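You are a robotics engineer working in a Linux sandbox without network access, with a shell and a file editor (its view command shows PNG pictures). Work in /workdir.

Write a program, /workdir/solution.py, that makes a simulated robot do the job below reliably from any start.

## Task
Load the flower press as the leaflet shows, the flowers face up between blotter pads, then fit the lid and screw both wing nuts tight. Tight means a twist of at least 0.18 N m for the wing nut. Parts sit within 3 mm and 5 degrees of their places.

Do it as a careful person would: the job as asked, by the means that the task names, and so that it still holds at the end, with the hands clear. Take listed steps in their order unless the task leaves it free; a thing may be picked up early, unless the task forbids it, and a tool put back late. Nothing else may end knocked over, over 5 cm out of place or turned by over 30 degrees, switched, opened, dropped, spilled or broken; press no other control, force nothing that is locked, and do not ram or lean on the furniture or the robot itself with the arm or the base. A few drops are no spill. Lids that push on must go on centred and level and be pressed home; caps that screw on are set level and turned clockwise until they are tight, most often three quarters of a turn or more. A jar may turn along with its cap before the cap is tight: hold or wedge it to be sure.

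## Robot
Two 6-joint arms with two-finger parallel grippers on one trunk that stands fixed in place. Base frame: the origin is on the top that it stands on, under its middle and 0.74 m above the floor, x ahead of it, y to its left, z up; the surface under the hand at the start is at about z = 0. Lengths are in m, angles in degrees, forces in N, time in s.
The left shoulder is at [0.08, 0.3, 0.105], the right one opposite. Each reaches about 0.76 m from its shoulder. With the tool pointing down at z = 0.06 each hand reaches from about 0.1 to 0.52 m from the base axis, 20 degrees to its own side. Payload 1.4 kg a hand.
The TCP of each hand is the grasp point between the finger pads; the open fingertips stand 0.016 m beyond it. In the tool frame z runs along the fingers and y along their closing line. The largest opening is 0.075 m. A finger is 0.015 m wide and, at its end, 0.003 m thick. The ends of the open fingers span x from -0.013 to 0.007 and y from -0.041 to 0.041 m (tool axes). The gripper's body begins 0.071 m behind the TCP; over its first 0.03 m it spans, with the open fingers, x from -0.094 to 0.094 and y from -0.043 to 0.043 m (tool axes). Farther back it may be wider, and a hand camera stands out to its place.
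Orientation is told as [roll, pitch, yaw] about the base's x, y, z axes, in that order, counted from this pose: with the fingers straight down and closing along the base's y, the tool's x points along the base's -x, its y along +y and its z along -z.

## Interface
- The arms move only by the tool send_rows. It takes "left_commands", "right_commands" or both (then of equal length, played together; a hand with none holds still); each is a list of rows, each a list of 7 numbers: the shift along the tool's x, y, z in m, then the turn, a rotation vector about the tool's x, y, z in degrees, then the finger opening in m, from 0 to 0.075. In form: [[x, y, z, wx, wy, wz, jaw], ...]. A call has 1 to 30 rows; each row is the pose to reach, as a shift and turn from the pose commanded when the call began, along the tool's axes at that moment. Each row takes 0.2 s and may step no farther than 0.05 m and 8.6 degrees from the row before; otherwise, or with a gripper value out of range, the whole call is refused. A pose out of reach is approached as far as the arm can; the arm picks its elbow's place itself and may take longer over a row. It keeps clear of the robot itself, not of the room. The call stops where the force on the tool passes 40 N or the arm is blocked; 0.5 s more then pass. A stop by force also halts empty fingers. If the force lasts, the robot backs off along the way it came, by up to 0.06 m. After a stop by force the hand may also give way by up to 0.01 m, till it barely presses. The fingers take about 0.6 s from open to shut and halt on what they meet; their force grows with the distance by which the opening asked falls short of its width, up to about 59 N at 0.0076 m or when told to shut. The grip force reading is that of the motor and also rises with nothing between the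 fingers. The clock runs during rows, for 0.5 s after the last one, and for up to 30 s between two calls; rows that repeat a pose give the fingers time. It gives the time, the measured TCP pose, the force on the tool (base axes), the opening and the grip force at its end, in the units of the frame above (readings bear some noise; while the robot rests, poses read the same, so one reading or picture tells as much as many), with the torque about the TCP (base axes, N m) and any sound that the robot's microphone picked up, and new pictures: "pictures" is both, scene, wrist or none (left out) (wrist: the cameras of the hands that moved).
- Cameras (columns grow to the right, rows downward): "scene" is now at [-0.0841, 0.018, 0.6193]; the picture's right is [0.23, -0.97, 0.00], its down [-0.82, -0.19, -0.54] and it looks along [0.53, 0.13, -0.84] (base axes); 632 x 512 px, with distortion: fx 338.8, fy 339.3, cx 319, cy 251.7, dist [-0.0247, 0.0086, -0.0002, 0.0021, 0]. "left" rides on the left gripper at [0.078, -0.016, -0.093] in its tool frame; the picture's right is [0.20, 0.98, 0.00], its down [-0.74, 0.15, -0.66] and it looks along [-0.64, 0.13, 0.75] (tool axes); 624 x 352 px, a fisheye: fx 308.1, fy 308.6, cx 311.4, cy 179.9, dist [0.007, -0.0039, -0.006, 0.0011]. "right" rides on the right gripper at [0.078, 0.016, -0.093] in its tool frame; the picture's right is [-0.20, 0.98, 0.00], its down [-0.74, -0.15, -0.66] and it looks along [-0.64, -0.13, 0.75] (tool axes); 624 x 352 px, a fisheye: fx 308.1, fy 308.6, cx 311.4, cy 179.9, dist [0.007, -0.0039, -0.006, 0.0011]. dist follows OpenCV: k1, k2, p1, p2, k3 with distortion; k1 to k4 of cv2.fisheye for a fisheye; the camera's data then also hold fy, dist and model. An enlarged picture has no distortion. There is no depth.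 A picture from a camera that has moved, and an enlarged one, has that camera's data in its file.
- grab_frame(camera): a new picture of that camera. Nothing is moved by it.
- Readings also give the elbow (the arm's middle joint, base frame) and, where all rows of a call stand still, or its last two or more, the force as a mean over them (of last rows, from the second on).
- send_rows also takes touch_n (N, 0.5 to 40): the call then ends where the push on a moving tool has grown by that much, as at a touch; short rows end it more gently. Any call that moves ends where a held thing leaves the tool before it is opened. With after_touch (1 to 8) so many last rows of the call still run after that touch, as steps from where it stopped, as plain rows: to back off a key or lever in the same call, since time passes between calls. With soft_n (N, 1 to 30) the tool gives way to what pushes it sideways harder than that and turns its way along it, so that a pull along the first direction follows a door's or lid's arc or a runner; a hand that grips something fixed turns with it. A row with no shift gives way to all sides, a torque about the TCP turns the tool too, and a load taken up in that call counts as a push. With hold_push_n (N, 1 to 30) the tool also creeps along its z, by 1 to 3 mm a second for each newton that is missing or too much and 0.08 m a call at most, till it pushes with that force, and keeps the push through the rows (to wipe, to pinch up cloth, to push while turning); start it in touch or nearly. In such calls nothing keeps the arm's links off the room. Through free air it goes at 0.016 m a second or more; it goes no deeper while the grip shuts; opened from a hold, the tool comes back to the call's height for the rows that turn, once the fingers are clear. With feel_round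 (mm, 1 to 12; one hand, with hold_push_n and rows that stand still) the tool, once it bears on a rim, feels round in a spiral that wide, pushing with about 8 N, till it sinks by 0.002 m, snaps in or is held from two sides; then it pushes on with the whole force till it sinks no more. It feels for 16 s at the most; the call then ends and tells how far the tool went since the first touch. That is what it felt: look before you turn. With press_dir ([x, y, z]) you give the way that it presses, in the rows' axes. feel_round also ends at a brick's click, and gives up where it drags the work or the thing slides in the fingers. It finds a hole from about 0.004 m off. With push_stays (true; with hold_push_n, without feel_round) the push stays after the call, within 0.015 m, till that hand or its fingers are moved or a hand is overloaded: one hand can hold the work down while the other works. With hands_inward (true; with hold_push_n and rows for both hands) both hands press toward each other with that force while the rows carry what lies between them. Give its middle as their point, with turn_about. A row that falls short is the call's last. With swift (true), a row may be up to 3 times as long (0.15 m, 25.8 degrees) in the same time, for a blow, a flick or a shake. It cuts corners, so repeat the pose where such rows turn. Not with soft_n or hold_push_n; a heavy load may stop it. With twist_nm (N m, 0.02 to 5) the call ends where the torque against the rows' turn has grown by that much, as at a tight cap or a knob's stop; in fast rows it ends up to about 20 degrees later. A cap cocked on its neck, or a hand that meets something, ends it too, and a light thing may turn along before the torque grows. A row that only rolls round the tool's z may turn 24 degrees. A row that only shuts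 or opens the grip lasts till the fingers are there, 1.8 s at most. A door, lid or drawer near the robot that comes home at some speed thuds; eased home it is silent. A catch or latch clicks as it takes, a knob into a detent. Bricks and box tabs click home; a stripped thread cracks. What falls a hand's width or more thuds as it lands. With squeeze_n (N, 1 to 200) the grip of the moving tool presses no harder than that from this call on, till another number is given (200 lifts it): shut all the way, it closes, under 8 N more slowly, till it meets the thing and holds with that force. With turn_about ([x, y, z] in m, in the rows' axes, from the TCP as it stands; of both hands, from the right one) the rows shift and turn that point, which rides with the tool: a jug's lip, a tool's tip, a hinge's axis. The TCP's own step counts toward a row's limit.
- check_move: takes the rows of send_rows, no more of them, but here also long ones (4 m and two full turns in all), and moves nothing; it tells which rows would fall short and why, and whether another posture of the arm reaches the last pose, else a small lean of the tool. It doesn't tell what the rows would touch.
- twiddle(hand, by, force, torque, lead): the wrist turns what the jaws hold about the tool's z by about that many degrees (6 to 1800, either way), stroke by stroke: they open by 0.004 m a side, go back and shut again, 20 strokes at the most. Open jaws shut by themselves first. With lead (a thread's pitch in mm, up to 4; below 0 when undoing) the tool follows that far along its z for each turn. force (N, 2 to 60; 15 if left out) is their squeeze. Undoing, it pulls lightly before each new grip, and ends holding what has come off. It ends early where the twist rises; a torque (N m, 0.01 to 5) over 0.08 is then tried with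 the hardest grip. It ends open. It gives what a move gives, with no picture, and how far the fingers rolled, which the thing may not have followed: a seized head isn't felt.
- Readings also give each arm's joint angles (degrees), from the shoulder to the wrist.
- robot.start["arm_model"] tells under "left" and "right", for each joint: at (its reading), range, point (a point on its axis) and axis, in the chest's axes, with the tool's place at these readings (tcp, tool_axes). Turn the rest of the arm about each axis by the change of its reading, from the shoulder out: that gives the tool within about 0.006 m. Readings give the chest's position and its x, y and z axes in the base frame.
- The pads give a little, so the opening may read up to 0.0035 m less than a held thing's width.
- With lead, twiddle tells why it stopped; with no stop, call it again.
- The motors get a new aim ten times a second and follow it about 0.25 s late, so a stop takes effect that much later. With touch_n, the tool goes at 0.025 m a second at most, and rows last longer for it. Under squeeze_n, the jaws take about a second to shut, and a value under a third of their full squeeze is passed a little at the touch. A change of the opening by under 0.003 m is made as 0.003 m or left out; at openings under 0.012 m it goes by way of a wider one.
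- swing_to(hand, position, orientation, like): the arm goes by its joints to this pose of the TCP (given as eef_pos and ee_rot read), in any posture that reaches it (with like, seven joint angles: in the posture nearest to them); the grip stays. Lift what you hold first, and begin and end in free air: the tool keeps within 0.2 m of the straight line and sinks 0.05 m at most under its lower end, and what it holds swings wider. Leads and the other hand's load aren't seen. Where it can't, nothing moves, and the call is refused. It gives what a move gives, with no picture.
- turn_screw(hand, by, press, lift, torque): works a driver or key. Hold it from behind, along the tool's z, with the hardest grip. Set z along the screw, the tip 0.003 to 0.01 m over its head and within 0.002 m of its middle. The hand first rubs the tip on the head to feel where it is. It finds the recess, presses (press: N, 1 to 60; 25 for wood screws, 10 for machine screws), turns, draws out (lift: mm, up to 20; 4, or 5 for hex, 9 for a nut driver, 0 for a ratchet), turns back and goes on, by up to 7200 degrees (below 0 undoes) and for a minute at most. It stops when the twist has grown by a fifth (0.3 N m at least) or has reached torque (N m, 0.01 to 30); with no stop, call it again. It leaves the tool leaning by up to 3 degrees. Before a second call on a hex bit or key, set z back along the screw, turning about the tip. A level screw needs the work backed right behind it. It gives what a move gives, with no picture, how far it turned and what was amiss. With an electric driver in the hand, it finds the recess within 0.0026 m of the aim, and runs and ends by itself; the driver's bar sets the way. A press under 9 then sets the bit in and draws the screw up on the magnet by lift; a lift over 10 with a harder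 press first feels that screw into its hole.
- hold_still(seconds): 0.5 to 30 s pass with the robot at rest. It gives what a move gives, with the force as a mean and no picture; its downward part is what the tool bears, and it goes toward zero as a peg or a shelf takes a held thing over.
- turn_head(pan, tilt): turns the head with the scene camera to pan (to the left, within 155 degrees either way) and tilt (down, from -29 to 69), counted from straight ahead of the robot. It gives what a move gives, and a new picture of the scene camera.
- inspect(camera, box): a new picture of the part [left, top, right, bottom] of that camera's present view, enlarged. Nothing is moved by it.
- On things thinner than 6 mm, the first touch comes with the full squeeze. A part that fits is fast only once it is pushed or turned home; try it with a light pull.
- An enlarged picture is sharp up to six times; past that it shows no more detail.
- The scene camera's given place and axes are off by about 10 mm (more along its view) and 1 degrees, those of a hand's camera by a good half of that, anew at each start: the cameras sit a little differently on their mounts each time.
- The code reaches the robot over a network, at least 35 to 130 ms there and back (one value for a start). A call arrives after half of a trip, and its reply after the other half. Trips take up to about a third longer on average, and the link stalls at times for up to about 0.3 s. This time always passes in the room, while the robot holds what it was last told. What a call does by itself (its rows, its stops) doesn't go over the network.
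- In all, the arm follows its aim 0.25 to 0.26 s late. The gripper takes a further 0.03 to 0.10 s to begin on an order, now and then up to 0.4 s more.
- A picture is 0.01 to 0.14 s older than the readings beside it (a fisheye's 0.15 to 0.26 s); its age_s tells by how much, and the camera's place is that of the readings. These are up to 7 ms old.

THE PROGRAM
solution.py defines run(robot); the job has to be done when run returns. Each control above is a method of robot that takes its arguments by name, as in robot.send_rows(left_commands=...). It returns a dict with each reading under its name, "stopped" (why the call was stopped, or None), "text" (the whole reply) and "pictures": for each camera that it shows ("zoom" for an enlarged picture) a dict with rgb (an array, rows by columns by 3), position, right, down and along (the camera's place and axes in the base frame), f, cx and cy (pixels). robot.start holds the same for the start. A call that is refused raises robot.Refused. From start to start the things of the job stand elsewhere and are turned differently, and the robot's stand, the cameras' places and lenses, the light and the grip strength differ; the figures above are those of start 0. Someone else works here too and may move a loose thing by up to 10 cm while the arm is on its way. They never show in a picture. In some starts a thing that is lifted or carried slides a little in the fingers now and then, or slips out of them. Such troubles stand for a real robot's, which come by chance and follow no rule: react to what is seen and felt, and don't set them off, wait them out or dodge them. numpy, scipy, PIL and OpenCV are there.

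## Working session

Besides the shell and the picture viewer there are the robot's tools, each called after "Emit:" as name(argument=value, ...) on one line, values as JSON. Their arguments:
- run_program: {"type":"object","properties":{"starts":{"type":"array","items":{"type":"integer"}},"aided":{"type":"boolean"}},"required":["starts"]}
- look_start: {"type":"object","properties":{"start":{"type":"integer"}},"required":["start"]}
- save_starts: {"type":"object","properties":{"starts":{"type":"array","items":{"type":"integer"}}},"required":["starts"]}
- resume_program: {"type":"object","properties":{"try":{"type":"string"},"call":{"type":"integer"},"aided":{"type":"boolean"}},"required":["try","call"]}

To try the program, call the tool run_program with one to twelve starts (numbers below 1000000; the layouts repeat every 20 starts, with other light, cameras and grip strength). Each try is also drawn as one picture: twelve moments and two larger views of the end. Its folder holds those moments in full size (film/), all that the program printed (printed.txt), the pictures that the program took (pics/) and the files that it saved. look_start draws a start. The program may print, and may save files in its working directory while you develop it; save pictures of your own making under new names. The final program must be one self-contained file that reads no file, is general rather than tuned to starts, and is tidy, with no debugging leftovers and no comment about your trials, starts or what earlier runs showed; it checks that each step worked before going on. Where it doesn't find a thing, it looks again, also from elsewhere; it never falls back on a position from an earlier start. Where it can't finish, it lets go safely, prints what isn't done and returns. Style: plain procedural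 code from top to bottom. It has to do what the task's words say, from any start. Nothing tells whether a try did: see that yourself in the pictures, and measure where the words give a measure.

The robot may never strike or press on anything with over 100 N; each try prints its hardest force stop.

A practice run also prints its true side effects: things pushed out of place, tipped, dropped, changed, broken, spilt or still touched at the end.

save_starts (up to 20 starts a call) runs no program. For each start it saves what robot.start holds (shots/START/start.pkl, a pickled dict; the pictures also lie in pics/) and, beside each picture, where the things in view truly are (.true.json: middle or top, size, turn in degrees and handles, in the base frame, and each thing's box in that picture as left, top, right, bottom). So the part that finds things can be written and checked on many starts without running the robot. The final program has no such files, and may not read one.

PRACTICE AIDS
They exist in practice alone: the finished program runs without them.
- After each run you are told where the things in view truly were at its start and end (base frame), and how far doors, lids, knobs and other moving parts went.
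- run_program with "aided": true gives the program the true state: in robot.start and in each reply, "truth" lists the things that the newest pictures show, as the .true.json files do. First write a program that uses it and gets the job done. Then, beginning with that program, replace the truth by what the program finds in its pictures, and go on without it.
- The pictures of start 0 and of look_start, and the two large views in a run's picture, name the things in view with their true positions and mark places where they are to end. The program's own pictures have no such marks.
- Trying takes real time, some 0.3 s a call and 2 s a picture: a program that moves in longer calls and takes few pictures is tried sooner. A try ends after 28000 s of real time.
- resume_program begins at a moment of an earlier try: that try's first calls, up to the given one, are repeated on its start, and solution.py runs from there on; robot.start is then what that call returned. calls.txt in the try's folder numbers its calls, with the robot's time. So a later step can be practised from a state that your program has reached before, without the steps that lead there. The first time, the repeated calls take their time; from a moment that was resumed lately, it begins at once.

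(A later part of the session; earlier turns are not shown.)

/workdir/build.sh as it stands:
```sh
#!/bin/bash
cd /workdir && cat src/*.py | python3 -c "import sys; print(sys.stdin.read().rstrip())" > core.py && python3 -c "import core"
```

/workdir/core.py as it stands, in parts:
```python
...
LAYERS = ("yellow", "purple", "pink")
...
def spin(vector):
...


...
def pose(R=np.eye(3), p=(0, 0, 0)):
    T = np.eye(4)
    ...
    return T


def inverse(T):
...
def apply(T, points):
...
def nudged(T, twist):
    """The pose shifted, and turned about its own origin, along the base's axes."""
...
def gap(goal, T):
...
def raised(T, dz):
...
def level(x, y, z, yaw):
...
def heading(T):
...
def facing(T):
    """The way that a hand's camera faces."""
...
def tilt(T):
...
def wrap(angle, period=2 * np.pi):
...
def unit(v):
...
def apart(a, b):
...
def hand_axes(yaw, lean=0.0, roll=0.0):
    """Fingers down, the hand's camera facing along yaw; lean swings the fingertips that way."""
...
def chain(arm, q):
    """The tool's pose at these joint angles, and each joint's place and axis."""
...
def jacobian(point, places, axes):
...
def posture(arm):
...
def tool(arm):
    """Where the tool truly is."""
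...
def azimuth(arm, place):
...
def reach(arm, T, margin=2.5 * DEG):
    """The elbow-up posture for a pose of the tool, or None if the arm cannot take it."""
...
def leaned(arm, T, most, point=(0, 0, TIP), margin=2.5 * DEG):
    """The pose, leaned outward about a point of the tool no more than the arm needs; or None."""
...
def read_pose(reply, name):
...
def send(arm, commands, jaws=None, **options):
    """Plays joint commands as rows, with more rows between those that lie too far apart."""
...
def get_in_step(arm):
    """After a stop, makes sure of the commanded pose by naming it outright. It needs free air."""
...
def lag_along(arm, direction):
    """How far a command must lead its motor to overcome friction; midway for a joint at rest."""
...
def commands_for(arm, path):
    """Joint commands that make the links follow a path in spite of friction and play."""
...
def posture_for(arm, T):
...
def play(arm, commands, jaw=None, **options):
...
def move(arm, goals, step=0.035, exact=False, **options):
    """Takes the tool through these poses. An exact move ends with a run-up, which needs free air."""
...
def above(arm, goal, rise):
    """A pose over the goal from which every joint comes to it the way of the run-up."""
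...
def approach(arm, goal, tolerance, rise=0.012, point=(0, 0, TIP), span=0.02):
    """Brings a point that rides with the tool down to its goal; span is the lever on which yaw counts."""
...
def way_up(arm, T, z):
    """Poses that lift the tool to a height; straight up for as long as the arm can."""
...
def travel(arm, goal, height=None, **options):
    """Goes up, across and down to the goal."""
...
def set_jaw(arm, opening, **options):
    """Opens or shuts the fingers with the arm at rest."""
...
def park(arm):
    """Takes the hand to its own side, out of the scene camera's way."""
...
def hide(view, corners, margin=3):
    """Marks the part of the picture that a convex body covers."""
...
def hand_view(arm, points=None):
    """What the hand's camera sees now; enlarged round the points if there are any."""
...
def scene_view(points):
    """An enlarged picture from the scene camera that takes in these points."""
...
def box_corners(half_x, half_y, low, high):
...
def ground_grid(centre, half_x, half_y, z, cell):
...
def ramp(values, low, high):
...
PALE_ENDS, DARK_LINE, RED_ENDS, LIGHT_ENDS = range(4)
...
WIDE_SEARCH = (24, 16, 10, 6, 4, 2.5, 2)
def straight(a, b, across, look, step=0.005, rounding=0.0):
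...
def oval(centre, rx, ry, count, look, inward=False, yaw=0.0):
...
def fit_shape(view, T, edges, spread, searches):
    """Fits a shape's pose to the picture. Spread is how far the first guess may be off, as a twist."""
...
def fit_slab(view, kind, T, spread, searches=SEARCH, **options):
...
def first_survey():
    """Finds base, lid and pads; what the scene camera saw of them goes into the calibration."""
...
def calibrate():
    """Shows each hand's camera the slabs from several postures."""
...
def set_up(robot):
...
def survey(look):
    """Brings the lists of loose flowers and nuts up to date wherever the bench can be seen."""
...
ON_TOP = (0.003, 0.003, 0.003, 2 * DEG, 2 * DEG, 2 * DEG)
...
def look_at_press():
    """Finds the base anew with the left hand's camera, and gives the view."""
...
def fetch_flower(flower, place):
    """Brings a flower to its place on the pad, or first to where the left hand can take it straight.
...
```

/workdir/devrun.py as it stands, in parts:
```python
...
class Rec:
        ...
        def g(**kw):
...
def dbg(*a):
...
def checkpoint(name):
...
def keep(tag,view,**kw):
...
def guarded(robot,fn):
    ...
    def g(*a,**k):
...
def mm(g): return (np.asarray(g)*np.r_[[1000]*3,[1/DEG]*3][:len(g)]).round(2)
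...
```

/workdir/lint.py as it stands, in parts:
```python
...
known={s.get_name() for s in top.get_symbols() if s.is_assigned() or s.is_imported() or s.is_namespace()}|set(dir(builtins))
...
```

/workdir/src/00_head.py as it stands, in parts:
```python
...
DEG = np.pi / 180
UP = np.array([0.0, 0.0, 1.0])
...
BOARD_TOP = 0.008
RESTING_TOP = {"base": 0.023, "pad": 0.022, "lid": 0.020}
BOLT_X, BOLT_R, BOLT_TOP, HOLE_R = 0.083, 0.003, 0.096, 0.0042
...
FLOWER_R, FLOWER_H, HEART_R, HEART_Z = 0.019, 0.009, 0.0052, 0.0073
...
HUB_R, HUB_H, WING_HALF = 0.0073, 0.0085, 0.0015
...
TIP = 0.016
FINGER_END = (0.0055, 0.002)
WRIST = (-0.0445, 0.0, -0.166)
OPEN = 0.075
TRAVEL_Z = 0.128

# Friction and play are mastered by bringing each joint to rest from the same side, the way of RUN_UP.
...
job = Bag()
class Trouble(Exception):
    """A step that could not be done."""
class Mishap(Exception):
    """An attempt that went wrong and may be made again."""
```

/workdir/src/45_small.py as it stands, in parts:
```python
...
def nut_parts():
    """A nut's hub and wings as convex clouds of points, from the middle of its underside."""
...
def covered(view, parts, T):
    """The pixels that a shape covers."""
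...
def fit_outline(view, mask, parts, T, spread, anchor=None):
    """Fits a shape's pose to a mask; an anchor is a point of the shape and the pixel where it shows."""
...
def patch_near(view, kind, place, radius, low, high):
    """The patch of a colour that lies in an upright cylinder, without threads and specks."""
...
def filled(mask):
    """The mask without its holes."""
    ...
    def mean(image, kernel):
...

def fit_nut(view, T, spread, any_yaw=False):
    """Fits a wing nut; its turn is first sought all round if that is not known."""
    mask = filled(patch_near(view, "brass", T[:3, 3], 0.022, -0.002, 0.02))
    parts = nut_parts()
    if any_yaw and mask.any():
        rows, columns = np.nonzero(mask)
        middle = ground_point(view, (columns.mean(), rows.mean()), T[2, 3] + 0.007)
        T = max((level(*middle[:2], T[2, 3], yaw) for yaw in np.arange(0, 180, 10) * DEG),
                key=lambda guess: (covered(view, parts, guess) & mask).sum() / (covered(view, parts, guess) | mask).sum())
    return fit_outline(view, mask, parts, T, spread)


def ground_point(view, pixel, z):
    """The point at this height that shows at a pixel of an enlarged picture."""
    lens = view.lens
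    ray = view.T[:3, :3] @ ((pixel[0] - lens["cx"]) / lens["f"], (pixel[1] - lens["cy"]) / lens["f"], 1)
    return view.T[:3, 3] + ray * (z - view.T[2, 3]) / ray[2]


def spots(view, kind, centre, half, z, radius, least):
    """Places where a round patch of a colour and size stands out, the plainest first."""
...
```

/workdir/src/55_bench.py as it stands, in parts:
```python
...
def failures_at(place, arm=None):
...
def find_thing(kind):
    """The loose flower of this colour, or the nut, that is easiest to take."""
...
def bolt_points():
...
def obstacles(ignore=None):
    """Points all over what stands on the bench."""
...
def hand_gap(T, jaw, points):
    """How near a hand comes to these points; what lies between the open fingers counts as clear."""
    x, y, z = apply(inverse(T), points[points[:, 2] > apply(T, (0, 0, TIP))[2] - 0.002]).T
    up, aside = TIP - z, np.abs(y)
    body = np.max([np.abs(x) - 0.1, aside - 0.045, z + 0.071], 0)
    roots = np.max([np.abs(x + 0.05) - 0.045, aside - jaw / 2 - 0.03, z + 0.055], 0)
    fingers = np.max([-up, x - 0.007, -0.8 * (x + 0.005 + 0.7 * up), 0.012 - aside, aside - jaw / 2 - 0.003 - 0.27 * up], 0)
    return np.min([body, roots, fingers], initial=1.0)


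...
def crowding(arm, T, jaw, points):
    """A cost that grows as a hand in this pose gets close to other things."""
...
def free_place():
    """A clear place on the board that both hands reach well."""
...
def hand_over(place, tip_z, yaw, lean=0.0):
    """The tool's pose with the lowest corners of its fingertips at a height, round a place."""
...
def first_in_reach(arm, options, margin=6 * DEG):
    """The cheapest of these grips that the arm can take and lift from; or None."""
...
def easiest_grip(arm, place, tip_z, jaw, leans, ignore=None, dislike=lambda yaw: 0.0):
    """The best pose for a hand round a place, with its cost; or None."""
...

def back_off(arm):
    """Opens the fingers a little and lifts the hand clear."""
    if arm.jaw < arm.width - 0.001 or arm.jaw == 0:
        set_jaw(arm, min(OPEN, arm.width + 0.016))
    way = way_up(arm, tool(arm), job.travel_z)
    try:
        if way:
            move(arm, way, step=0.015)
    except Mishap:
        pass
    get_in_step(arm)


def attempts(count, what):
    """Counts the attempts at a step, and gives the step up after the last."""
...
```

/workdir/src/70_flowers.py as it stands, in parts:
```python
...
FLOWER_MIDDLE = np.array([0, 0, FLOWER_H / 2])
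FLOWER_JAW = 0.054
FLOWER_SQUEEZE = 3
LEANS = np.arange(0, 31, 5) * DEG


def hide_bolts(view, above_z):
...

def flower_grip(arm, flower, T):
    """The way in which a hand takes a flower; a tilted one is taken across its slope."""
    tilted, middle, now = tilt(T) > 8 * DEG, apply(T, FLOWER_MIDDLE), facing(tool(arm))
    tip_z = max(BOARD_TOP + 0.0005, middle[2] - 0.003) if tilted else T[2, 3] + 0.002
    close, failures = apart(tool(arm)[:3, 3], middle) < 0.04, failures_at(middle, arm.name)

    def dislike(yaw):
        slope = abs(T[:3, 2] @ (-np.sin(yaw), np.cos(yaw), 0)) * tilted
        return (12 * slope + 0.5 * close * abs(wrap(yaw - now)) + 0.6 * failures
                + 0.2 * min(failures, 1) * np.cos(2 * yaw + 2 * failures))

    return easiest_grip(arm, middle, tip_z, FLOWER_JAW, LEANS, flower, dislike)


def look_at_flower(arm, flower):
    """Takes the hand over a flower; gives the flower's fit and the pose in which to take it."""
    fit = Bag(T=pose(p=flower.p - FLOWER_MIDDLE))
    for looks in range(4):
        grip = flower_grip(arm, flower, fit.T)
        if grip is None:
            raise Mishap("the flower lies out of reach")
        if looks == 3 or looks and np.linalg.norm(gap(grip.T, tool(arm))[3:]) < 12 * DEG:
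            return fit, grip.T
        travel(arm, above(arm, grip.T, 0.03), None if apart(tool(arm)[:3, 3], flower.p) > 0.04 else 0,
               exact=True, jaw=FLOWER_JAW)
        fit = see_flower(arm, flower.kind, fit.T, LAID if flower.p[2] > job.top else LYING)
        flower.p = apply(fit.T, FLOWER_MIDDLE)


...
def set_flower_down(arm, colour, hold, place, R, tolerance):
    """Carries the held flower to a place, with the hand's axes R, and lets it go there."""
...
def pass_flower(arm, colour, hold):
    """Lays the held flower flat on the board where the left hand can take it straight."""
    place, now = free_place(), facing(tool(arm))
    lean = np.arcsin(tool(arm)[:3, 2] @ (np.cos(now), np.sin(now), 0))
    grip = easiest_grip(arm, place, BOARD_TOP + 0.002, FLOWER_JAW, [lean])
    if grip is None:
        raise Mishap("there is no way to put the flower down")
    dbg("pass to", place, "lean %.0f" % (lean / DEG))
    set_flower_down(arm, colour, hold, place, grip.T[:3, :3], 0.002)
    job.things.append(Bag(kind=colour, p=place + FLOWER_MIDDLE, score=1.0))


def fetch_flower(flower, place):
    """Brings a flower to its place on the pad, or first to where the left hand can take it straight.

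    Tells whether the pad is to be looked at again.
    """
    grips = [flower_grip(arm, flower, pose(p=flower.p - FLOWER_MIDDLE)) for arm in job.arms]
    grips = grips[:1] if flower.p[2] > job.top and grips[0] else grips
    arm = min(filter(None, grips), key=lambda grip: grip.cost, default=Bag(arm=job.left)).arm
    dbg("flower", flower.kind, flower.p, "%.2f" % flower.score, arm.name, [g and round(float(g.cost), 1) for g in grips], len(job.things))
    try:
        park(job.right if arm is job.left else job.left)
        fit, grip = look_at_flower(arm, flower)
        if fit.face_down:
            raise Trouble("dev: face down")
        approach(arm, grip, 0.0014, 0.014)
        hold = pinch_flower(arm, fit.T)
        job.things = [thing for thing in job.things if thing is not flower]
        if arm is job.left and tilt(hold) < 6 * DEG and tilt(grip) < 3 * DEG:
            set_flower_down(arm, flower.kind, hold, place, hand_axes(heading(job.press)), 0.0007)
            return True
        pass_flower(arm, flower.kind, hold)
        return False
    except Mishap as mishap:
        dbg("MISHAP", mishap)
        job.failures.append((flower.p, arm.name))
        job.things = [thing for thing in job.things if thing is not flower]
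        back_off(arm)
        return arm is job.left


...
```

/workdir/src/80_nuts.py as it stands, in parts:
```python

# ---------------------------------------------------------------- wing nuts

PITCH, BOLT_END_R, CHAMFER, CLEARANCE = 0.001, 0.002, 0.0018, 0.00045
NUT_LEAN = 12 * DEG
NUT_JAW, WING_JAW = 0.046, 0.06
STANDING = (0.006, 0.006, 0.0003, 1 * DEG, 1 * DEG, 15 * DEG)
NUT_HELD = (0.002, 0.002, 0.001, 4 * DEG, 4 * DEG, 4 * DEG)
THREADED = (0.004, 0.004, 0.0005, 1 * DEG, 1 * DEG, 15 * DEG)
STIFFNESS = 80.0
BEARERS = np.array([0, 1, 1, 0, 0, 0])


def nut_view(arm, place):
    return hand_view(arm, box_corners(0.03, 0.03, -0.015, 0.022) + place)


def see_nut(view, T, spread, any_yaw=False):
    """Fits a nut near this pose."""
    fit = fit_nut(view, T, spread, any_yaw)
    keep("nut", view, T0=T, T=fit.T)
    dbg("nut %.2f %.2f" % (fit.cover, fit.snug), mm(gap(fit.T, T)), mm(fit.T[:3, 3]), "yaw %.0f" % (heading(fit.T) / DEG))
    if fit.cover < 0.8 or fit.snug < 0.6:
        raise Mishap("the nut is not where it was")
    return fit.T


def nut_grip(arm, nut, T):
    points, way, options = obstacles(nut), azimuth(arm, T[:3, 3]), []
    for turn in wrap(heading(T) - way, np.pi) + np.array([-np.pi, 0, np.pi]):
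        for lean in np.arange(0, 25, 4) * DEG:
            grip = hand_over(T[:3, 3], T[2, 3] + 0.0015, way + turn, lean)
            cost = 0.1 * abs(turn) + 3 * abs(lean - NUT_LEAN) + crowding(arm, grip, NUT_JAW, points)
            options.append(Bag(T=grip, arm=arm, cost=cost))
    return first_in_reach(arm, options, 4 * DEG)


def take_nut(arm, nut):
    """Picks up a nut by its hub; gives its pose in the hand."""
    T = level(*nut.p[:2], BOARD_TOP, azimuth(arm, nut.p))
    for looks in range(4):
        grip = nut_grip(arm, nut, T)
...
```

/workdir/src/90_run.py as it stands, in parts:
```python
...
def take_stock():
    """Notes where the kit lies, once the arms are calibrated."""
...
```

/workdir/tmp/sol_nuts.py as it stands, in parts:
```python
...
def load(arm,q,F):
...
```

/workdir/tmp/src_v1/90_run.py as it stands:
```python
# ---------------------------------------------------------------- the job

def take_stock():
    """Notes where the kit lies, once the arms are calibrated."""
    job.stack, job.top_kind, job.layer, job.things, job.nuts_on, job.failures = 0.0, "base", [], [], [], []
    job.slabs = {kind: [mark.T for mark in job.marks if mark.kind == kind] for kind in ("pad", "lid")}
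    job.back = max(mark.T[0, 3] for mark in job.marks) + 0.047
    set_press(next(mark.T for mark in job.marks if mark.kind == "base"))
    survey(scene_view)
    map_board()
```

```bash
cd /workdir
python3 - <<'E'
s=open('src/45_small.py').read()
a=s.index('def fit_nut'); b=s.index('def ground_point')
s=s[:a]+'''def guess_nut(view, mask, floors, tilts):
    """The pose, on one of these floors and with one of these tilts, in which a nut best fills the mask."""
    parts, pixel, guesses = nut_parts(), np.argwhere(mask).mean(0)[::-1], []
    for tipped in tilts:
        for yaw in np.arange(0, 360 if tipped else 180, 10) * DEG:
            R = spin(yaw * UP) @ spin([tipped, 0, 0])
            middle, lowest = R @ (0.007 * UP), (np.vstack(parts) @ R.T)[:, 2].min()
            guesses += [pose(R, ground_point(view, pixel, z - lowest + middle[2]) - middle) for z in floors]
    return min(guesses, key=lambda T: (covered(view, parts, T) & (view.clear > 0) ^ mask).sum())


def fit_nut(view, T, spread, floors=None, tilts=(0,)):
    """Fits a wing nut near a pose. With floors given, only its rough place is taken as known."""
    mask = filled(patch_near(view, "brass", T[:3, 3], 0.026, -0.008, 0.02))
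    if floors and mask.any():
        T = guess_nut(view, mask, floors, tilts)
    return fit_outline(view, mask, nut_parts(), T, spread)


'''+s[b:]
open('src/45_small.py','w').write(s)

s=open('src/55_bench.py').read()
s=s.replace('''    x, y, z = apply(inverse(T), points[points[:, 2] > apply(T, (0, 0, TIP))[2] - 0.002]).T
''','''    x, y, z = apply(inverse(T), points[points[:, 2] > apply(T, HAND_CORNERS)[:, 2].min() - 0.002]).T
''')
a=s.index('def back_off')
s=s[:a]+'''def lean_of(T):
    return np.arcsin(T[:3, 2] @ (np.cos(facing(T)), np.sin(facing(T)), 0))


def put_aside(arm, dislike=lambda yaw: 0.0):
    """Sets down on a clear place whatever small thing a hand still holds, and lifts the hand clear."""
    if arm.jaw == 0 and arm.width > 0.008:
        grip = easiest_grip(arm, free_place(), BOARD_TOP + 0.003, FLOWER_JAW, [lean_of(tool(arm))], dislike=dislike)
        try:
            if grip is not None:
                travel(arm, above(arm, grip.T, 0.018), step=0.025, exact=True)
                approach(arm, grip.T, 0.002)
        except Mishap:
            pass
    back_off(arm)


def tip_over(arm, lean, extent):
    """Swings the hand to a far lean, low over a clear part of the board, and lets its load fall over.

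    Extent is how far the load reaches below the fingertips. Gives the place.
    """
    points, options = obstacles(), []
    room, board = cKDTree(points[:, :2]), cKDTree(job.board[:, :2])
    height = max(0.005 - (HAND_CORNERS @ hand_axes(0, lean).T)[:, 2].min(), extent + 0.002 + TIP * np.cos(lean))
    for place in job.board[::11]:
        for yaw in np.arange(0, 360, 15) * DEG:
            T = pose(hand_axes(yaw, lean), place + height * UP)
            landing, body, wrist = apply(T, [(0, 0, -0.01), (0, 0, -0.11), WRIST])
            cost = (100 * max(0, 0.06 - room.query(landing[:2])[0]) + 30 * board.query([landing[:2], body[:2]])[0].sum()
                    + 100 * max(0, 0.13 - min(apart(wrist, bolt) for bolt in bolt_points()[::13])) + failures_at(place))
            options.append(Bag(T=T, cost=cost))
    options = sorted((option for option in sorted(options, key=lambda option: option.cost)[:600]), key=lambda option: option.cost)
    for option in options:
        option.cost += crowding(arm, option.T, FLOWER_JAW, points)
    for option in sorted(options, key=lambda option: option.cost):
        high = raised(option.T, 0.16 - option.T[2, 3])
        before = pose(hand_axes(facing(high), lean_of(tool(arm)) / 3), high[:3, 3])
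        if all(reach(arm, T, 5 * DEG) is not None for T in (option.T, high, before)):
            dbg("tip over at", option.T[:3, 3], "yaw %.0f cost %.1f" % (facing(high) / DEG, option.cost))
            travel(arm, before, step=0.025)
            move(arm, [high, raised(option.T, 0.02)], 0.02)
            move(arm, [raised(tool(arm), option.T[2, 3] - tool(arm)[2, 3])], 0.005)
            dbg("release", mm(gap(option.T, tool(arm))), arm.width, arm.reply[arm.name + "_contact_force"])
            set_jaw(arm, FLOWER_JAW)
            move(arm, [high, before], 0.02)
            return option.T[:3, 3]
    raise Mishap("there is no room to turn it over")


'''+s[a:]
open('src/55_bench.py','w').write(s)

s=open('src/00_head.py').read()
s=s.replace('WRIST = (-0.0445, 0.0, -0.166)\nOPEN = 0.075\n','WRIST = (-0.0445, 0.0, -0.166)\nHAND_CORNERS = np.array([(0, 0, TIP), (-0.094, 0, -0.071), (0.094, 0, -0.071)])\nOPEN, FLOWER_JAW, NUT_JAW, WING_JAW = 0.075, 0.054, 0.046, 0.06\n')
open('src/00_head.py','w').write(s)

s=open('src/70_flowers.py').read()
s=s.replace("FLOWER_JAW = 0.054\n","")
s=s.replace("LEANS = np.arange(0, 31, 5) * DEG\n","LEANS = np.arange(0, 31, 5) * DEG\nSCOOP_LEAN, FLIP_LEAN = 40 * DEG, -65 * DEG\n")
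s=s.replace('''def flower_grip(arm, flower, T):
    """The way in which a hand takes a flower; a tilted one is taken across its slope."""''','''def flower_grip(arm, flower, T, face_down=False):
    """The way in which a hand takes a flower: a tilted one across its slope, one face down with a far lean."""''')
s=s.replace('''    return easiest_grip(arm, middle, tip_z, FLOWER_JAW, LEANS, flower, dislike)
''','''    scoop = face_down and not tilted and easiest_grip(arm, middle, tip_z, FLOWER_JAW, [SCOOP_LEAN], flower, dislike)
    return scoop if scoop and scoop.cost < 5 else easiest_grip(arm, middle, tip_z, FLOWER_JAW, LEANS, flower, dislike)
''')
s=s.replace("fit = Bag(T=pose(p=flower.p - FLOWER_MIDDLE))\n","fit = Bag(T=pose(p=flower.p - FLOWER_MIDDLE), face_down=False)\n")
s=s.replace("grip = flower_grip(arm, flower, fit.T)\n","grip = flower_grip(arm, flower, fit.T, fit.face_down)\n")
s=s.replace('''    place, now = free_place(), facing(tool(arm))
    lean = np.arcsin(tool(arm)[:3, 2] @ (np.cos(now), np.sin(now), 0))
''','''    place, lean = free_place(), lean_of(tool(arm))
''')
s=s.replace('''        if fit.face_down:
            raise Trouble("dev: face down")
''','')
s=s.replace('''        if arm is job.left and tilt(hold) < 6 * DEG and tilt(grip) < 3 * DEG:
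            set_flower_down(arm, flower.kind, hold, place, hand_axes(heading(job.press)), 0.0007)
            return True
        pass_flower(arm, flower.kind, hold)
        return False
''','''        if arm is job.left and tilt(hold) < 6 * DEG and tilt(grip) < 3 * DEG and not fit.face_down:
            set_flower_down(arm, flower.kind, hold, place, hand_axes(heading(job.press)), 0.0007)
            return True
        if tilt(grip) > LEANS[-1] + DEG:
            tip_over(arm, FLIP_LEAN, FLOWER_R)
            park(arm)
        else:
            pass_flower(arm, flower.kind, hold)
        return flower.p[2] > job.top
''')
s=s.replace('''        job.things = [thing for thing in job.things if thing is not flower]
        back_off(arm)
''','''        job.things = [thing for thing in job.things if thing is not flower]
        put_aside(arm)
''')
open('src/70_flowers.py','w').write(s)

open('src/80_nuts.py','w').write('''# ---------------------------------------------------------------- wing nuts

PITCH, BOLT_END_R, CHAMFER, CLEARANCE = 0.001, 0.002, 0.0018, 0.00045
NUT_LEAN = 12 * DEG
NUT_TILTS = np.array([0, 90, 121]) * DEG
NUT_LOOSE = (0.006, 0.006, 0.003, 5 * DEG, 5 * DEG, 15 * DEG)
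STANDING = (0.006, 0.006, 0.0003, 1 * DEG, 1 * DEG, 15 * DEG)
NUT_HELD = (0.002, 0.002, 0.001, 4 * DEG, 4 * DEG, 4 * DEG)
THREADED = (0.004, 0.004, 0.0005, 1 * DEG, 1 * DEG, 15 * DEG)
STIFFNESS = 80.0
BEARERS = np.array([False, True, True, False, False, False])
# The reading at which a nut counts as tight: the twist asked for, the wrist's friction and a margin.
TIGHT = 0.18 + 0.12 + 0.12


def nut_view(arm, place):
    return hand_view(arm, box_corners(0.03, 0.03, -0.015, 0.022) + place)


def see_nut(view, T, spread, **options):
    fit = fit_nut(view, T, spread, **options)
    keep("nut", view, T0=T, T=fit.T)
    dbg("nut %.2f %.2f" % (fit.cover, fit.snug), mm(gap(fit.T, T)), mm(fit.T[:3, 3]), "yaw %.0f" % (heading(fit.T) / DEG))
    if fit.cover < 0.8 or fit.snug < 0.6:
        raise Mishap("the nut is not where it was")
    return fit.T


def see_loose_nut(arm, place):
    """Fits a nut that stands, or lies on its side, near a place."""
    view, floors = nut_view(arm, place), (BOARD_TOP, 0.0)
    near = spots(view, "brass", place, (0.025, 0.025), place[2] + 0.007, 0.009, 0.2)
    T = see_nut(view, pose(p=np.r_[near[0].p[:2], place[2]] if near else place), NUT_LOOSE, floors=floors, tilts=NUT_TILTS)
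    z = min(floors, key=lambda z: abs(z - T[2, 3]))
    if T[2, 2] > np.cos(5 * DEG) and abs(z - T[2, 3]) < 0.004:
        T = see_nut(view, level(*T[:2, 3], z, heading(T)), STANDING)
    return T


def is_lying(T):
    return T[2, 2] < 0.7


def nut_grip(arm, nut, T):
    """The way in which a hand takes a nut: best by its hub; a lying one by its wing tips, with a far lean."""
    if is_lying(T):
        place, back = apply(T, 0.0145 * UP), np.arctan2(-T[1, 2], -T[0, 2])
        tip_z = apply(T, np.vstack(nut_parts()))[:, 2].min() + 0.0008
        ways = [(back, SCOOP_LEAN, 0), (back + np.pi, -0.85 * SCOOP_LEAN, 0.5)]
    else:
        place, tip_z = T[:3, 3], T[2, 3] + 0.0015
        ways = [(heading(T) + quarter * 90 * DEG, lean, 2 * (quarter % 2) + 3 * abs(lean - NUT_LEAN))
                for quarter in range(4) for lean in np.arange(0, 25, 4) * DEG]
    points, options = obstacles(nut), []
    for yaw, lean, cost in ways:
        grip = hand_over(place, tip_z, yaw, lean)
        cost += 0.1 * abs(wrap(yaw - azimuth(arm, place))) + 2 * (arm is job.right) + 0.6 * failures_at(place, arm.name)
        options.append(Bag(T=grip, arm=arm, cost=cost + crowding(arm, grip, NUT_JAW, points)))
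    return first_in_reach(arm, options, 4 * DEG)


def take_nut(nut):
    """Picks up a nut; gives the hand that holds it and its pose in that hand."""
    T, arm = level(*nut.p[:2], BOARD_TOP, azimuth(job.left, nut.p)), None
    for looks in range(5):
        grip = min(filter(None, (nut_grip(hand, nut, T) for hand in job.arms)), key=lambda grip: grip.cost, default=None)
        if grip is None:
            raise Mishap("the nut lies out of reach")
        if grip.arm is arm and (looks == 4 or np.linalg.norm(gap(grip.T, tool(arm))[3:]) < 12 * DEG):
            break
        arm = grip.arm
        park(job.right if arm is job.left else job.left)
        travel(arm, above(arm, grip.T, 0.03), None if apart(tool(arm)[:3, 3], nut.p) > 0.05 else 0.08,
               exact=True, jaw=NUT_JAW)
        T = see_loose_nut(arm, np.r_[T[:2, 3], BOARD_TOP])
    dbg("grip", arm.name, "cost %.1f lean %.0f" % (grip.cost, tilt(grip.T) / DEG))
    approach(arm, grip.T, 0.0008, 0.014)
    grip_nut(arm)
    job.things = [thing for thing in job.things if thing is not nut]
    return arm, nut_in_hand(arm, T)


def grip_nut(arm):
    width = set_jaw(arm, 0.0, squeeze_n=200)
    dbg("width", width)
    if min(abs(width - 2 * HUB_R + 0.001), abs(width - 0.0322)) > 0.0025:
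        raise Mishap("the nut was not gripped")


def nut_in_hand(arm, T):
    """The pose in the hand of a nut that the fingers have centred."""
    hold = inverse(tool(arm)) @ T
    hold[1, 3] = 0
    return hold


def turned(T, place, angle):
    """The pose turned about the upright through a place."""
    R = spin(angle * UP)
    return pose(R @ T[:3, :3], place + R @ (T[:3, 3] - place))


def arc(T, place, angle, drift=np.zeros(3), step=7 * DEG):
    """Poses that turn the tool about the upright through a place, which drifts meanwhile."""
    count = int(abs(angle) / step) + 1
    return [nudged(turned(T, place, share * angle), np.r_[share * drift, 0, 0, 0])
            for share in np.arange(1, count + 1) / count]


def bolt_tip(side):
    return apply(job.press, (side * BOLT_X, 0, BOLT_TOP - RESTING_TOP["base"]))


def see_bolt(view, tip):
    """Where the tip of a bolt truly is, by its steel against the lid; None if it does not show."""
    away = unit((tip - view.T[:3, 3]) * [1, 1, 0])
    end = oval((0, 0, 0), BOLT_END_R, BOLT_END_R, 30, RED_ENDS, True)
    edges = [straight(-0.007 * UP, -0.002 * UP, side * np.cross(away, UP), RED_ENDS, 0.0005, -BOLT_R) for side in (-1, 1)]
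    fit = fit_shape(view, pose(p=tip), np.vstack(edges + [end[unit(end[:, :3]) @ away > 0.6]]),
                    (0.003, 0.003, 1e-5, 1e-3, 1e-3, 1e-3), WIDE_SEARCH)
    dbg("bolt %.2f" % fit.share, fit.count, mm(fit.T[:3, 3] - tip))
    return fit.T[:3, 3] if fit.share > 0.6 and fit.count > 17 else None


def sinking(offset):
    """How far a nut that is off the middle of a bolt sinks before it rests on the chamfer."""
    return CHAMFER * np.clip(1 - (offset - CLEARANCE) / (BOLT_R - BOLT_END_R), 0, 1)


def set_nut_on(side, hold):
    """Lowers the held nut on to a bolt till it finds the thread; gives its pose in the hand.

    The depth at which a try ends tells how far off it was, and so where to aim next.
    """
    arm, tip = job.left, bolt_tip(side)

    def over(place, turn):
        T = pose(p=place + 0.0012 * UP) @ inverse(hold)
        return turned(T, place, azimuth(arm, tip) + turn - facing(T))

    turn = next((turn for turn in np.arange(90, 0, -10) * DEG
                 if reach(arm, raised(over(tip, turn), 0.014), 4 * DEG) is not None), 0)
    travel(arm, above(arm, over(tip, turn), 0.013), step=0.025, exact=True)
    shifts = ground_grid((0, 0), 0.0025, 0.0025, 0, 0.0001)
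    belief, low = np.exp(-0.5 * (shifts ** 2).sum(-1) / 0.0006 ** 2), None
    for _ in range(12):
        view = nut_view(arm, (tool(arm) @ hold)[:3, 3])
        hold, seen = inverse(tool(arm)) @ see_nut(view, tool(arm) @ hold, NUT_HELD), see_bolt(view, tip)
        if seen is None and low is None:
            raise Mishap("the bolt is not where it was")
        if seen is None:
            # The bolt has come up with the nut, which had caught the thread after all.
            move(arm, [low], 0.003)
            return hold
        tip = seen
        aim = tip + shifts.reshape(-1, 3)[cv2.GaussianBlur(belief, (0, 0), 3).argmax()]
        approach(arm, over(aim, turn), 0.0004, 0.009, hold[:3, 3], 0.005)
        move(arm, [raised(tool(arm), -0.007)], 0.002)
        low = tool(arm)
        dbg("sunk", mm((low @ hold)[:3, 3] - tip), "aim", mm(aim - tip), arm.reply["left_contact_force"])
        fit = fit_nut(nut_view(arm, tip), low @ hold, NUT_HELD)
        hold = inverse(low) @ fit.T if fit.cover > 0.8 else hold
        off = (low @ hold)[:3, 3] - tip
        dbg("   seen %.2f" % fit.cover, mm(off))
        if off[2] < -CHAMFER - 0.0004 and arm.width > 0.008:
            return hold
        offset = np.linalg.norm((shifts - off)[..., :2], axis=-1)
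        belief *= 0.05 + np.exp(-0.5 * ((off[2] + sinking(offset)) / 0.0006) ** 2)
        belief *= 0.1 + ramp(offset, 0.0002, 0.0007)
        move(arm, [raised(low, 0.008), above(arm, over(tip, turn), 0.013)], 0.004, exact=True)
    raise Mishap("the nut would not go on to its bolt")


def start_nut(side):
    """Fetches a nut and starts it on a bolt, or first stands it where the left hand can take its hub."""
    nut = find_thing("nut")
    try:
        arm, hold = take_nut(nut)
        if is_lying(tool(arm) @ hold):
            tip_over(arm, -1.15 * SCOOP_LEAN * np.sign(lean_of(tool(arm))), 0.016)
        elif arm is job.right or arm.width > 0.02:
            twist, way = heading(tool(arm) @ hold) - facing(tool(arm)), azimuth(job.left, free_place())
            put_aside(arm, lambda yaw: abs(wrap(yaw + twist - way, np.pi)))
        else:
            hold = set_nut_on(side, hold)
            T = tool(arm) @ hold
            job.nuts_on[side] = Bag(T=T, home=T[:3, 3], z=T[2, 3], seated=False)
            return hold
    except Mishap as mishap:
        dbg("MISHAP", mishap)
        job.failures += [(nut.p, arm.name) for arm in job.arms if not arm.parked]
        job.things = [thing for thing in job.things if thing is not nut]
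        for arm in job.arms:
            if not arm.parked:
                put_aside(arm)
    return None


def bearing_down(arm, force):
    """By how much shoulder and elbow must be commanded on for the hand to press down with a force."""
    T, places, axes = chain(arm, posture(arm))
    torque = -force * BEARERS * jacobian(T[:3, 3], places, axes)[2]
    return torque / STIFFNESS + lag_along(arm, np.sign(torque))


def turn_nut(nut, hold):
    """Turns the held nut clockwise as far as the arm can and lets it go; notes if it has met the lid.

    Near the lid the hand bears down, so that the press does not turn along.
    """
    arm, close = job.left, nut.z < job.top + 0.0012
    T, place = tool(arm), (tool(arm) @ hold)[:3, 3]
    angle = wrap(facing(T) - azimuth(arm, place)) + 90 * DEG
    while angle > 0 and reach(arm, turned(T, place, -angle), 3 * DEG) is None:
        angle -= 3 * DEG
    drift = np.r_[(nut.home - place)[:2], -0.0005 - PITCH * angle / (2 * np.pi)]
    path = [posture_for(arm, goal) for goal in arc(T, place, -angle, drift, (5 if close else 7) * DEG)]
    commands, motor, _ = commands_for(arm, path)
    if close:
        down = arm.motor + bearing_down(arm, 7)
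        commands = [np.where(BEARERS, down + q - posture(arm), command) for q, command in zip(path, commands)]
        play(arm, [down] * 2)
    if send(arm, commands + [commands[-1]] * 2, twist_nm=0.09):
        play(arm, [arm.motor + lag_along(arm, 0)]) if close else None
    else:
        arm.command, nut.seated = read_pose(arm.reply, arm.name), True
    dbg("turned", not nut.seated, "%.0f" % (angle / DEG), "z %.1f" % (nut.z * 1000), arm.width, arm.reply["left_contact_force"], arm.reply["left_wrist_torque"], mm(apply(tool(arm), (0, 0, TIP))))
    let_go_nut(nut, T, hold)


def let_go_nut(nut, start, hold):
    """Opens the fingers, and notes how far the nut has been turned since the hand stood at start."""
    arm = job.left
    angle = (facing(start) - facing(tool(arm)) + 0.5) % (2 * np.pi) - 0.5
    nut.z -= PITCH * angle / (2 * np.pi)
    nut.T = level(*(tool(arm) @ hold)[:2, 3], nut.z, heading(tool(arm) @ hold))
    set_jaw(arm, WING_JAW)
    get_in_step(arm)
    return angle


def wind_up(nut, hold):
    """Bears down and winds the wrist up against the held nut in small steps, till the nut is tight."""
    arm = job.left
    T, place, q0 = tool(arm), (tool(arm) @ hold)[:3, 3], posture(arm)
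    down, lead, nut.seated = arm.motor + bearing_down(arm, 8), 3.5 * DEG, False
    play(arm, [down] * 3)
    for _ in range(20):
        q = reach(arm, turned(T, place, wrap(facing(tool(arm)) - facing(T)) - lead), 1.5 * DEG)
        if q is None:
            break
        play(arm, [down + q - q0] * 4)
        dbg("   push %.1f" % (lead / DEG), "yaw %.1f" % (facing(tool(arm)) / DEG), arm.width, arm.reply["left_contact_force"], arm.reply["left_wrist_torque"], mm(apply(tool(arm), (0, 0, TIP))))
        twist, lead = arm.reply["left_wrist_torque"][2], min(lead + 0.5 * DEG, 5.5 * DEG)
        nut.seated = twist > 0.6 * TIGHT
        if twist > TIGHT:
            nut.tight = True
            break
    play(arm, [arm.motor + lag_along(arm, 0)] * 2)
    let_go_nut(nut, T, hold)


def grip_on_bolt(nut):
    """Turns the open hand back round a nut and grips its hub or its wing tips; gives the nut's pose in the hand."""
    arm, tips = job.left, pose(p=(0, 0, TIP))
    for looks in range(5):
        place, tip_z = nut.T[:3, 3], max(nut.z, job.top) + 0.003
        way = azimuth(arm, place)
        turn = wrap(heading(nut.T) - way - 55 * DEG, 90 * DEG) + 55 * DEG
        if reach(arm, hand_over(place, tip_z, way + turn, NUT_LEAN), 3.5 * DEG) is None:
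            turn -= 90 * DEG
        grip = hand_over(place, tip_z, way + turn, NUT_LEAN)
        miss = np.abs(gap(grip @ tips, tool(arm) @ tips))
        dbg("   miss", mm(miss))
        if looks and np.all(miss < np.array([0.002, 0.002, 0.0013, 0.05, 0.05, 0.15]) * (0.8 + 0.2 * looks)):
            break
        back = wrap(facing(tool(arm)) - way) - turn
        move(arm, arc(raised(grip, 0.003), place, back)[::-1] + [grip], exact=True, jaw=WING_JAW)
        nut.T = see_nut(nut_view(arm, place), level(*place[:2], nut.z, heading(nut.T)), THREADED, floors=[nut.z])
    grip_nut(arm)
    return nut_in_hand(arm, nut.T)


def go_to_nut(side):
    """Brings the open hand down round a nut that sits on its bolt."""
    arm, nut, tip = job.left, job.nuts_on[side], bolt_tip(side)
    travel(arm, hand_over(tip, nut.z + 0.022, azimuth(arm, tip), NUT_LEAN), exact=True, jaw=WING_JAW)
    try:
        nut.T = see_nut(nut_view(arm, tip), level(*tip[:2], nut.z, 0), THREADED, floors=[nut.z])
    except Mishap:
        nut.missed = getattr(nut, "missed", 0) + 1
        if nut.missed > 1:
            del job.nuts_on[side]
        raise
    nut.home, nut.missed = nut.T[:3, 3], 0
    move(arm, [hand_over(nut.home, nut.z + 0.007, azimuth(arm, tip), NUT_LEAN)], 0.008)


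def leave_nut(place):
    """Lifts the open hand off a nut, facing outward, as it reaches highest so."""
    arm = job.left
    T = raised(tool(arm), 0.005)
    way = arc(T, place, wrap(azimuth(arm, place) - facing(T)))
    move(arm, way + way_up(arm, way[-1], job.travel_z))


def screw_down(side, tight):
    """Works the nut of one bolt down till it is tight, or else to just above the lid."""
    for _ in attempts(10, "a wing nut could not be screwed down"):
        try:
            look_at_press()
            if side in job.nuts_on:
                go_to_nut(side)
            else:
                job.wanted["nut"] = 2 - len(job.nuts_on)
                hold = start_nut(side)
                if hold is None:
                    continue
                turn_nut(job.nuts_on[side], hold)
            nut = job.nuts_on[side]
            nut.tight = False
            while not nut.tight and nut.z > job.top + (-0.003 if tight else 0.0015):
                (wind_up if nut.seated else turn_nut)(nut, grip_on_bolt(nut))
            leave_nut(nut.T[:3, 3])
            if tight and not nut.tight:
                raise Trouble("a wing nut turns on without getting tight")
            return
        except Mishap as mishap:
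            dbg("MISHAP", mishap)
            if job.left.jaw == 0:
                set_jaw(job.left, WING_JAW)
            back_off(job.left)


def add_nuts():
    """Screws both nuts down; neither is tightened before the other keeps the lid from tipping."""
    job.travel_z = 0.14
    for side, tight in ((1, False), (-1, True), (1, True), (-1, True)):
        screw_down(side, tight)


''')
E
./build.sh && python3 lint.py
```

```text
unused: ['add_nuts', 'add_slab', 'calibrate', 'first_survey', 'set_up', 'take_stock']
long lines: [1244, 1368]
```

```bash
cd /workdir && python3 - <<'E'
s=open('src/80_nuts.py').read()
s=s.replace('''    if send(arm, commands + [commands[-1]] * 2, twist_nm=0.09):
        play(arm, [arm.motor + lag_along(arm, 0)]) if close else None
    else:
''','''    if not send(arm, commands + [commands[-1]] * 2 + [motor + lag_along(arm, 0)], twist_nm=0.09):
''')
s=s.replace("-1.15 * SCOOP_LEAN","-1.3 * SCOOP_LEAN")
s=s.replace("seated=False)","seated=False, missed=0)").replace('''        nut.missed = getattr(nut, "missed", 0) + 1
''','''        nut.missed += 1
''')
open('src/80_nuts.py','w').write(s)
s=open('src/55_bench.py').read()
s=s.replace('''    options = sorted((option for option in sorted(options, key=lambda option: option.cost)[:600]), key=lambda option: option.cost)
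''','''    options = sorted(options, key=lambda option: option.cost)[:1000]
''')
s=s.replace('''    room, board = cKDTree(points[:, :2]), cKDTree(job.board[:, :2])
''','''    room, board, bolts = cKDTree(points[:, :2]), cKDTree(job.board[:, :2]), bolt_points()[::13]
''').replace("for bolt in bolt_points()[::13])) + failures","for bolt in bolts)) + failures")
open('src/55_bench.py','w').write(s)
open('src/90_run.py','a').write('''

def get_ready(robot):
    set_up(robot)
    first_survey()
    calibrate()
    take_stock()


def check_press():
    """Makes sure that the lid lies level on the full stack, with a nut down on each end."""
    view = look_at_press()
    for side, nut in job.nuts_on.items():
        fit = fit_nut(view, level(*bolt_tip(side)[:2], nut.z, 0), THREADED, floors=[nut.z])
        dbg("end nut %.2f %.2f" % (fit.cover, fit.snug), mm(fit.T[:3, 3] - bolt_tip(side)))
        hide(view, apply(fit.T, np.vstack(nut_parts())))
    fit = fit_slab(view, "lid", raised(job.press, job.stack), ON_TOP, holes=False)
    dbg("end lid %.2f" % fit.share, mm(gap(fit.T, raised(job.press, job.stack))))
    if fit.share < 0.6 or tilt(fit.T) > 4 * DEG:
        raise Trouble("the lid does not lie level")


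def withdraw():
    """Lets go of everything and takes both hands clear."""
    for arm in getattr(job, "arms", ()):
        try:
            if not arm.parked:
                back_off(arm)
                park(arm)
        except (Mishap, job.robot.Refused):
            print("The %s hand could not be taken all the way aside." % arm.name)


def run(robot):
    steps = [("finding the kit", get_ready, robot)]
    for colour in LAYERS:
        steps += [("the pad under the %s flowers" % colour, add_slab, "pad"),
                  ("the %s flowers" % colour, add_flowers, colour)]
    steps += [("the top pad", add_slab, "pad"), ("the lid", add_slab, "lid"), ("the wing nuts", add_nuts),
              ("the last check", check_press)]
    for index, (_, step, *arguments) in enumerate(steps):
        try:
            step(*arguments)
        except (Trouble, Mishap, robot.Refused) as trouble:
            print("Stopped: %s. Not done: %s." % (trouble, ", ".join(name for name, *_ in steps[index:])))
            break
    else:
        print("The press is loaded and both wing nuts are tight.")
    withdraw()
''')
E
./build.sh && python3 lint.py
cat > tmp/t_off.py <<'E'
import sys; sys.path.insert(0,'/workdir')
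from devrun import *
core.dbg=print
n,st=pickle.load(open('runs/016_start0/ck_pad0.pkl','rb')); vars(job).update(st); job.travel_z=0.128; job.nuts_on={}
for f in ('travel','move','set_jaw'): setattr(core,f,lambda *a,**k:None)
for arm in job.arms:
  arm.reply=dict(left_contact_force=0,right_contact_force=0)
  for lean,ext in ((FLIP_LEAN,FLOWER_R),(-52*DEG,.016),(52*DEG,.016)):
    t=time.time()
    try: tip_over(arm,lean,ext)
    except Mishap as m: print(m)
    print(arm.name,lean/DEG,time.time()-t)
for th in job.things:
    if th.kind!='nut': print(th.kind,th.p,[(g and (round(g.cost,1),round(tilt(g.T)/DEG))) for g in (flower_grip(a,th,pose(p=th.p-FLOWER_MIDDLE),True) for a in job.arms)])
    else: print('nut',th.p,[[g and round(g.cost,1) for g in (nut_grip(a,th,level(*th.p[:2],BOARD_TOP,y*DEG)) for a in job.arms)] for y in range(0,180,20)])
E
python3 tmp/t_off.py | grep -v ^release
```

```text
unused: ['run']
long lines: [1244]
there is no room to turn it over
left -65.0 4.325694799423218
there is no room to turn it over
left -52.0 4.078981876373291
there is no room to turn it over
left 52.0 4.866587400436401
tip over at [ 0.2619 -0.0763  0.0682] yaw -60 cost 4.0
right -65.0 0.9008424282073975
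tip over at [ 0.2619 -0.0763  0.0434] yaw -60 cost 3.0
right -52.0 0.8172595500946045
tip over at [ 0.2619 -0.0763  0.0434] yaw 120 cost 3.0
right 52.0 1.1190757751464844
yellow [0.15  0.008 0.013] [(np.float64(2.2), 40), (np.float64(2.2), 40)]
yellow [ 0.22  -0.024  0.013] [(np.float64(2.2), 40), (np.float64(2.2), 40)]
yellow [ 0.488 -0.236  0.013] [None, (np.float64(2.2), 40)]
purple [ 0.336 -0.024  0.013] [(np.float64(2.3), 40), (np.float64(2.2), 40)]
purple [ 0.478 -0.152  0.013] [(np.float64(2.2), 40), (np.float64(2.2), 40)]
purple [ 0.374 -0.238  0.013] [(np.float64(2.8), 40), (np.float64(2.2), 40)]
pink [ 0.322 -0.116  0.013] [(np.float64(2.3), 40), (np.float64(2.2), 40)]
pink [ 0.384 -0.174  0.013] [(np.float64(2.2), 40), (np.float64(2.2), 40)]
pink [ 0.418 -0.074  0.013] [(np.float64(2.2), 40), (np.float64(2.2), 40)]
nut [0.218 0.07  0.015] [[np.float64(0.1), np.float64(2.1)], [np.float64(0.1), np.float64(2.1)], [np.float64(0.1), np.float64(2.0)], [np.float64(0.1), np.float64(2.0)], [np.float64(0.1), np.float64(2.0)], [np.float64(0.0), np.float64(2.1)], [np.float64(0.0), np.float64(2.1)], [np.float64(0.0), np.float64(2.2)], [np.float64(0.1), np.float64(2.2)]]
nut [0.22  0.152 0.015] [[np.float64(0.1), np.float64(2.1)], [np.float64(0.1), np.float64(2.1)], [np.float64(0.1), np.float64(2.1)], [np.float64(0.1), np.float64(2.0)], [np.float64(0.1), np.float64(2.0)], [np.float64(0.1), np.float64(2.0)], [np.float64(0.0), np.float64(2.1)], [np.float64(0.0), np.float64(2.1)], [np.float64(0.0), np.float64(2.2)]]
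```

```bash
cd /workdir && python3 - <<'E'
s=open('src/55_bench.py').read()
a=s.index('def tip_over'); b=s.index('def back_off')
s=s[:a]+'''def tip_over(arm, lean, extent):
    """Swings the hand to a far lean, low over a clear part of the board, and lets its load fall over.

    Extent is how far the load reaches below the fingertips.
    """
    points, bolts, options = obstacles(), bolt_points()[::13], []
    room, board = cKDTree(points[:, :2]), cKDTree(job.board[:, :2])
    height = max(0.005 - (HAND_CORNERS @ hand_axes(0, lean).T)[:, 2].min(), extent + 0.002 + TIP * np.cos(lean))
    for place in job.board[::7]:
        for yaw in np.arange(0, 360, 15) * DEG:
            T = pose(hand_axes(yaw, lean), place + height * UP)
            landing, body, wrist = apply(T, [(0, 0, 0), (0, 0, -0.11), WRIST])
            cost = 100 * max(0, 0.055 - room.query(landing[:2])[0]) + 10 * board.query(body[:2])[0] + failures_at(place)
            if cost < 4 and 0.16 < apart(wrist, arm.points[0]) < 0.45 and min(apart(wrist, bolt) for bolt in bolts) > 0.11:
                options.append(Bag(T=T, cost=cost + crowding(arm, T, FLOWER_JAW, points)))
    for option in sorted(options, key=lambda option: option.cost):
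        high = raised(option.T, job.travel_z - option.T[2, 3])
        upright = leaned(arm, pose(hand_axes(facing(high)), high[:3, 3]), 20 * DEG)
        if option.cost < 5 and upright is not None and all(reach(arm, T, 5 * DEG) is not None for T in (option.T, high)):
            dbg("tip over at", option.T[:3, 3], "yaw %.0f cost %.1f" % (facing(high) / DEG, option.cost))
            travel(arm, upright, step=0.025)
            move(arm, [high, raised(option.T, 0.02)], 0.02)
            move(arm, [raised(tool(arm), option.T[2, 3] - tool(arm)[2, 3])], 0.005)
            dbg("release", mm(gap(option.T, tool(arm))), arm.width, arm.reply[arm.name + "_contact_force"])
            set_jaw(arm, FLOWER_JAW)
            return move(arm, [high, upright], 0.02)
    raise Mishap("there is no room to turn it over")


'''+s[b:]
open('src/55_bench.py','w').write(s)
E
./build.sh; sed -i '/^for th in/,$d' tmp/t_off.py; for r in 0 4 6; do sed "s/016_start0/016_start$r/" tmp/t_off.py > tmp/t2.py; python3 tmp/t2.py | grep -v ^release; done
```

```text
tip over at [0.2319 0.2137 0.0682] yaw -150 cost 1.2
left -65.0 1.1260502338409424
tip over at [0.2319 0.2137 0.0434] yaw -135 cost 1.0
left -52.0 1.1157310009002686
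tip over at [0.2319 0.2137 0.0434] yaw 30 cost 1.1
left 52.0 1.1218829154968262
tip over at [ 0.2719 -0.0763  0.0682] yaw -75 cost 1.9
right -65.0 1.5991525650024414
tip over at [ 0.2719 -0.0763  0.0434] yaw -75 cost 1.4
right -52.0 1.3429279327392578
tip over at [ 0.2769 -0.0563  0.0434] yaw 105 cost 1.0
right 52.0 1.2278075218200684
tip over at [ 0.2995 -0.1194  0.0682] yaw 180 cost 0.0
left -65.0 1.2680392265319824
tip over at [ 0.2945 -0.1244  0.0434] yaw 180 cost 0.0
left -52.0 2.2268688678741455
tip over at [ 0.2745 -0.1444  0.0434] yaw -30 cost 0.0
left 52.0 1.2571020126342773
tip over at [ 0.2345 -0.1044  0.0682] yaw -60 cost 0.0
right -65.0 1.3622689247131348
tip over at [ 0.2095 -0.0644  0.0434] yaw -60 cost 0.0
right -52.0 1.4539613723754883
tip over at [ 0.2745 -0.1444  0.0434] yaw -30 cost 0.0
right 52.0 1.405167818069458
tip over at [ 0.3406 -0.0799  0.0682] yaw -165 cost 1.5
left -65.0 1.2837729454040527
tip over at [0.3006 0.0151 0.0434] yaw -150 cost 0.4
left -52.0 1.2429625988006592
tip over at [0.3106 0.0351 0.0434] yaw -30 cost 0.2
left 52.0 1.244706630706787
tip over at [0.2856 0.0551 0.0682] yaw 165 cost 1.1
right -65.0 1.219184398651123
tip over at [0.2956 0.0401 0.0434] yaw 165 cost 0.7
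right -52.0 1.2496557235717773
tip over at [0.3156 0.0101 0.0434] yaw 120 cost 0.0
right 52.0 1.187943696975708
```

```bash
cd /workdir && cat > tmp/sol_flip.py <<'E'
import sys; sys.path.insert(0,'/workdir')
from devrun import *
def tr(name):
    scene_view(box_corners(.25,.35,0,.02)+(.33,.06,0))
    dbg('     T',[(t['centre'],t['yaw'],t['tilt']) for t in job.robot.truth or [] if name in t['name']])
_sf=core.see_flower; FORCE=[True]
def sf(*a,**k):
    fit=_sf(*a,**k); fit.face_down=True; return fit
_sj=core.set_jaw
def sj(arm,opening,**k):
    if opening>0 and tilt(tool(arm))>45*DEG: keep('side',scene_view(box_corners(.15,.15,-.05,.1)+tool(arm)[:3,3]))
    return _sj(arm,opening,**k)
core.set_jaw=sj
def main(R):
    get_ready(R); checkpoint('cal'); core.see_flower=sf
    for k in range(7):
        colour=LAYERS[k//3]
        try:
            tr(colour); f=find_thing(colour); fetch_flower(f,None)
        except (Trouble,Mishap) as e: dbg('FAIL',e); [back_off(a) for a in job.arms]
    tr(colour)
    _sn=core.set_nut_on
    def stop(side,hold):
        dbg('NUT IN HAND'); put_aside(job.left); raise Trouble('stood')
    core.set_nut_on=stop
    for k in range(3):
        try:
            nut=find_thing('nut'); tr('nut')
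            arm,hold=take_nut(nut)
            if not is_lying(tool(arm)@hold):
                dbg('TOPPLE'); T=hand_over(free_place(),0.022,azimuth(arm,free_place()),10*DEG,); T=pose(hand_axes(facing(T),0,50*DEG*(-1)**k),T[:3,3]+(0,0,.02))
                travel(arm,T); set_jaw(arm,0.05); back_off(arm); park(arm)
            else: tip_over(arm,-52*DEG*np.sign(lean_of(tool(arm))),.016)
            for j in range(4):
                for a in job.arms: park(a)
                tr('nut'); survey(scene_view)
                job.things=[t for t in job.things if t.kind!='nut' or apart(t.p,free_place())<9]
                far=max((t for t in job.things if t.kind=='nut'),key=lambda t:-t.p[1]); _ft=core.find_thing; core.find_thing=lambda kind:far
                try: start_nut(1)
                finally: core.find_thing=_ft
        except (Trouble,Mishap) as e: dbg('END',e); [back_off(a) for a in job.arms]
def run(robot): guarded(robot,main)
E
cp tmp/sol_flip.py solution.py
```

```text
(no output)
```

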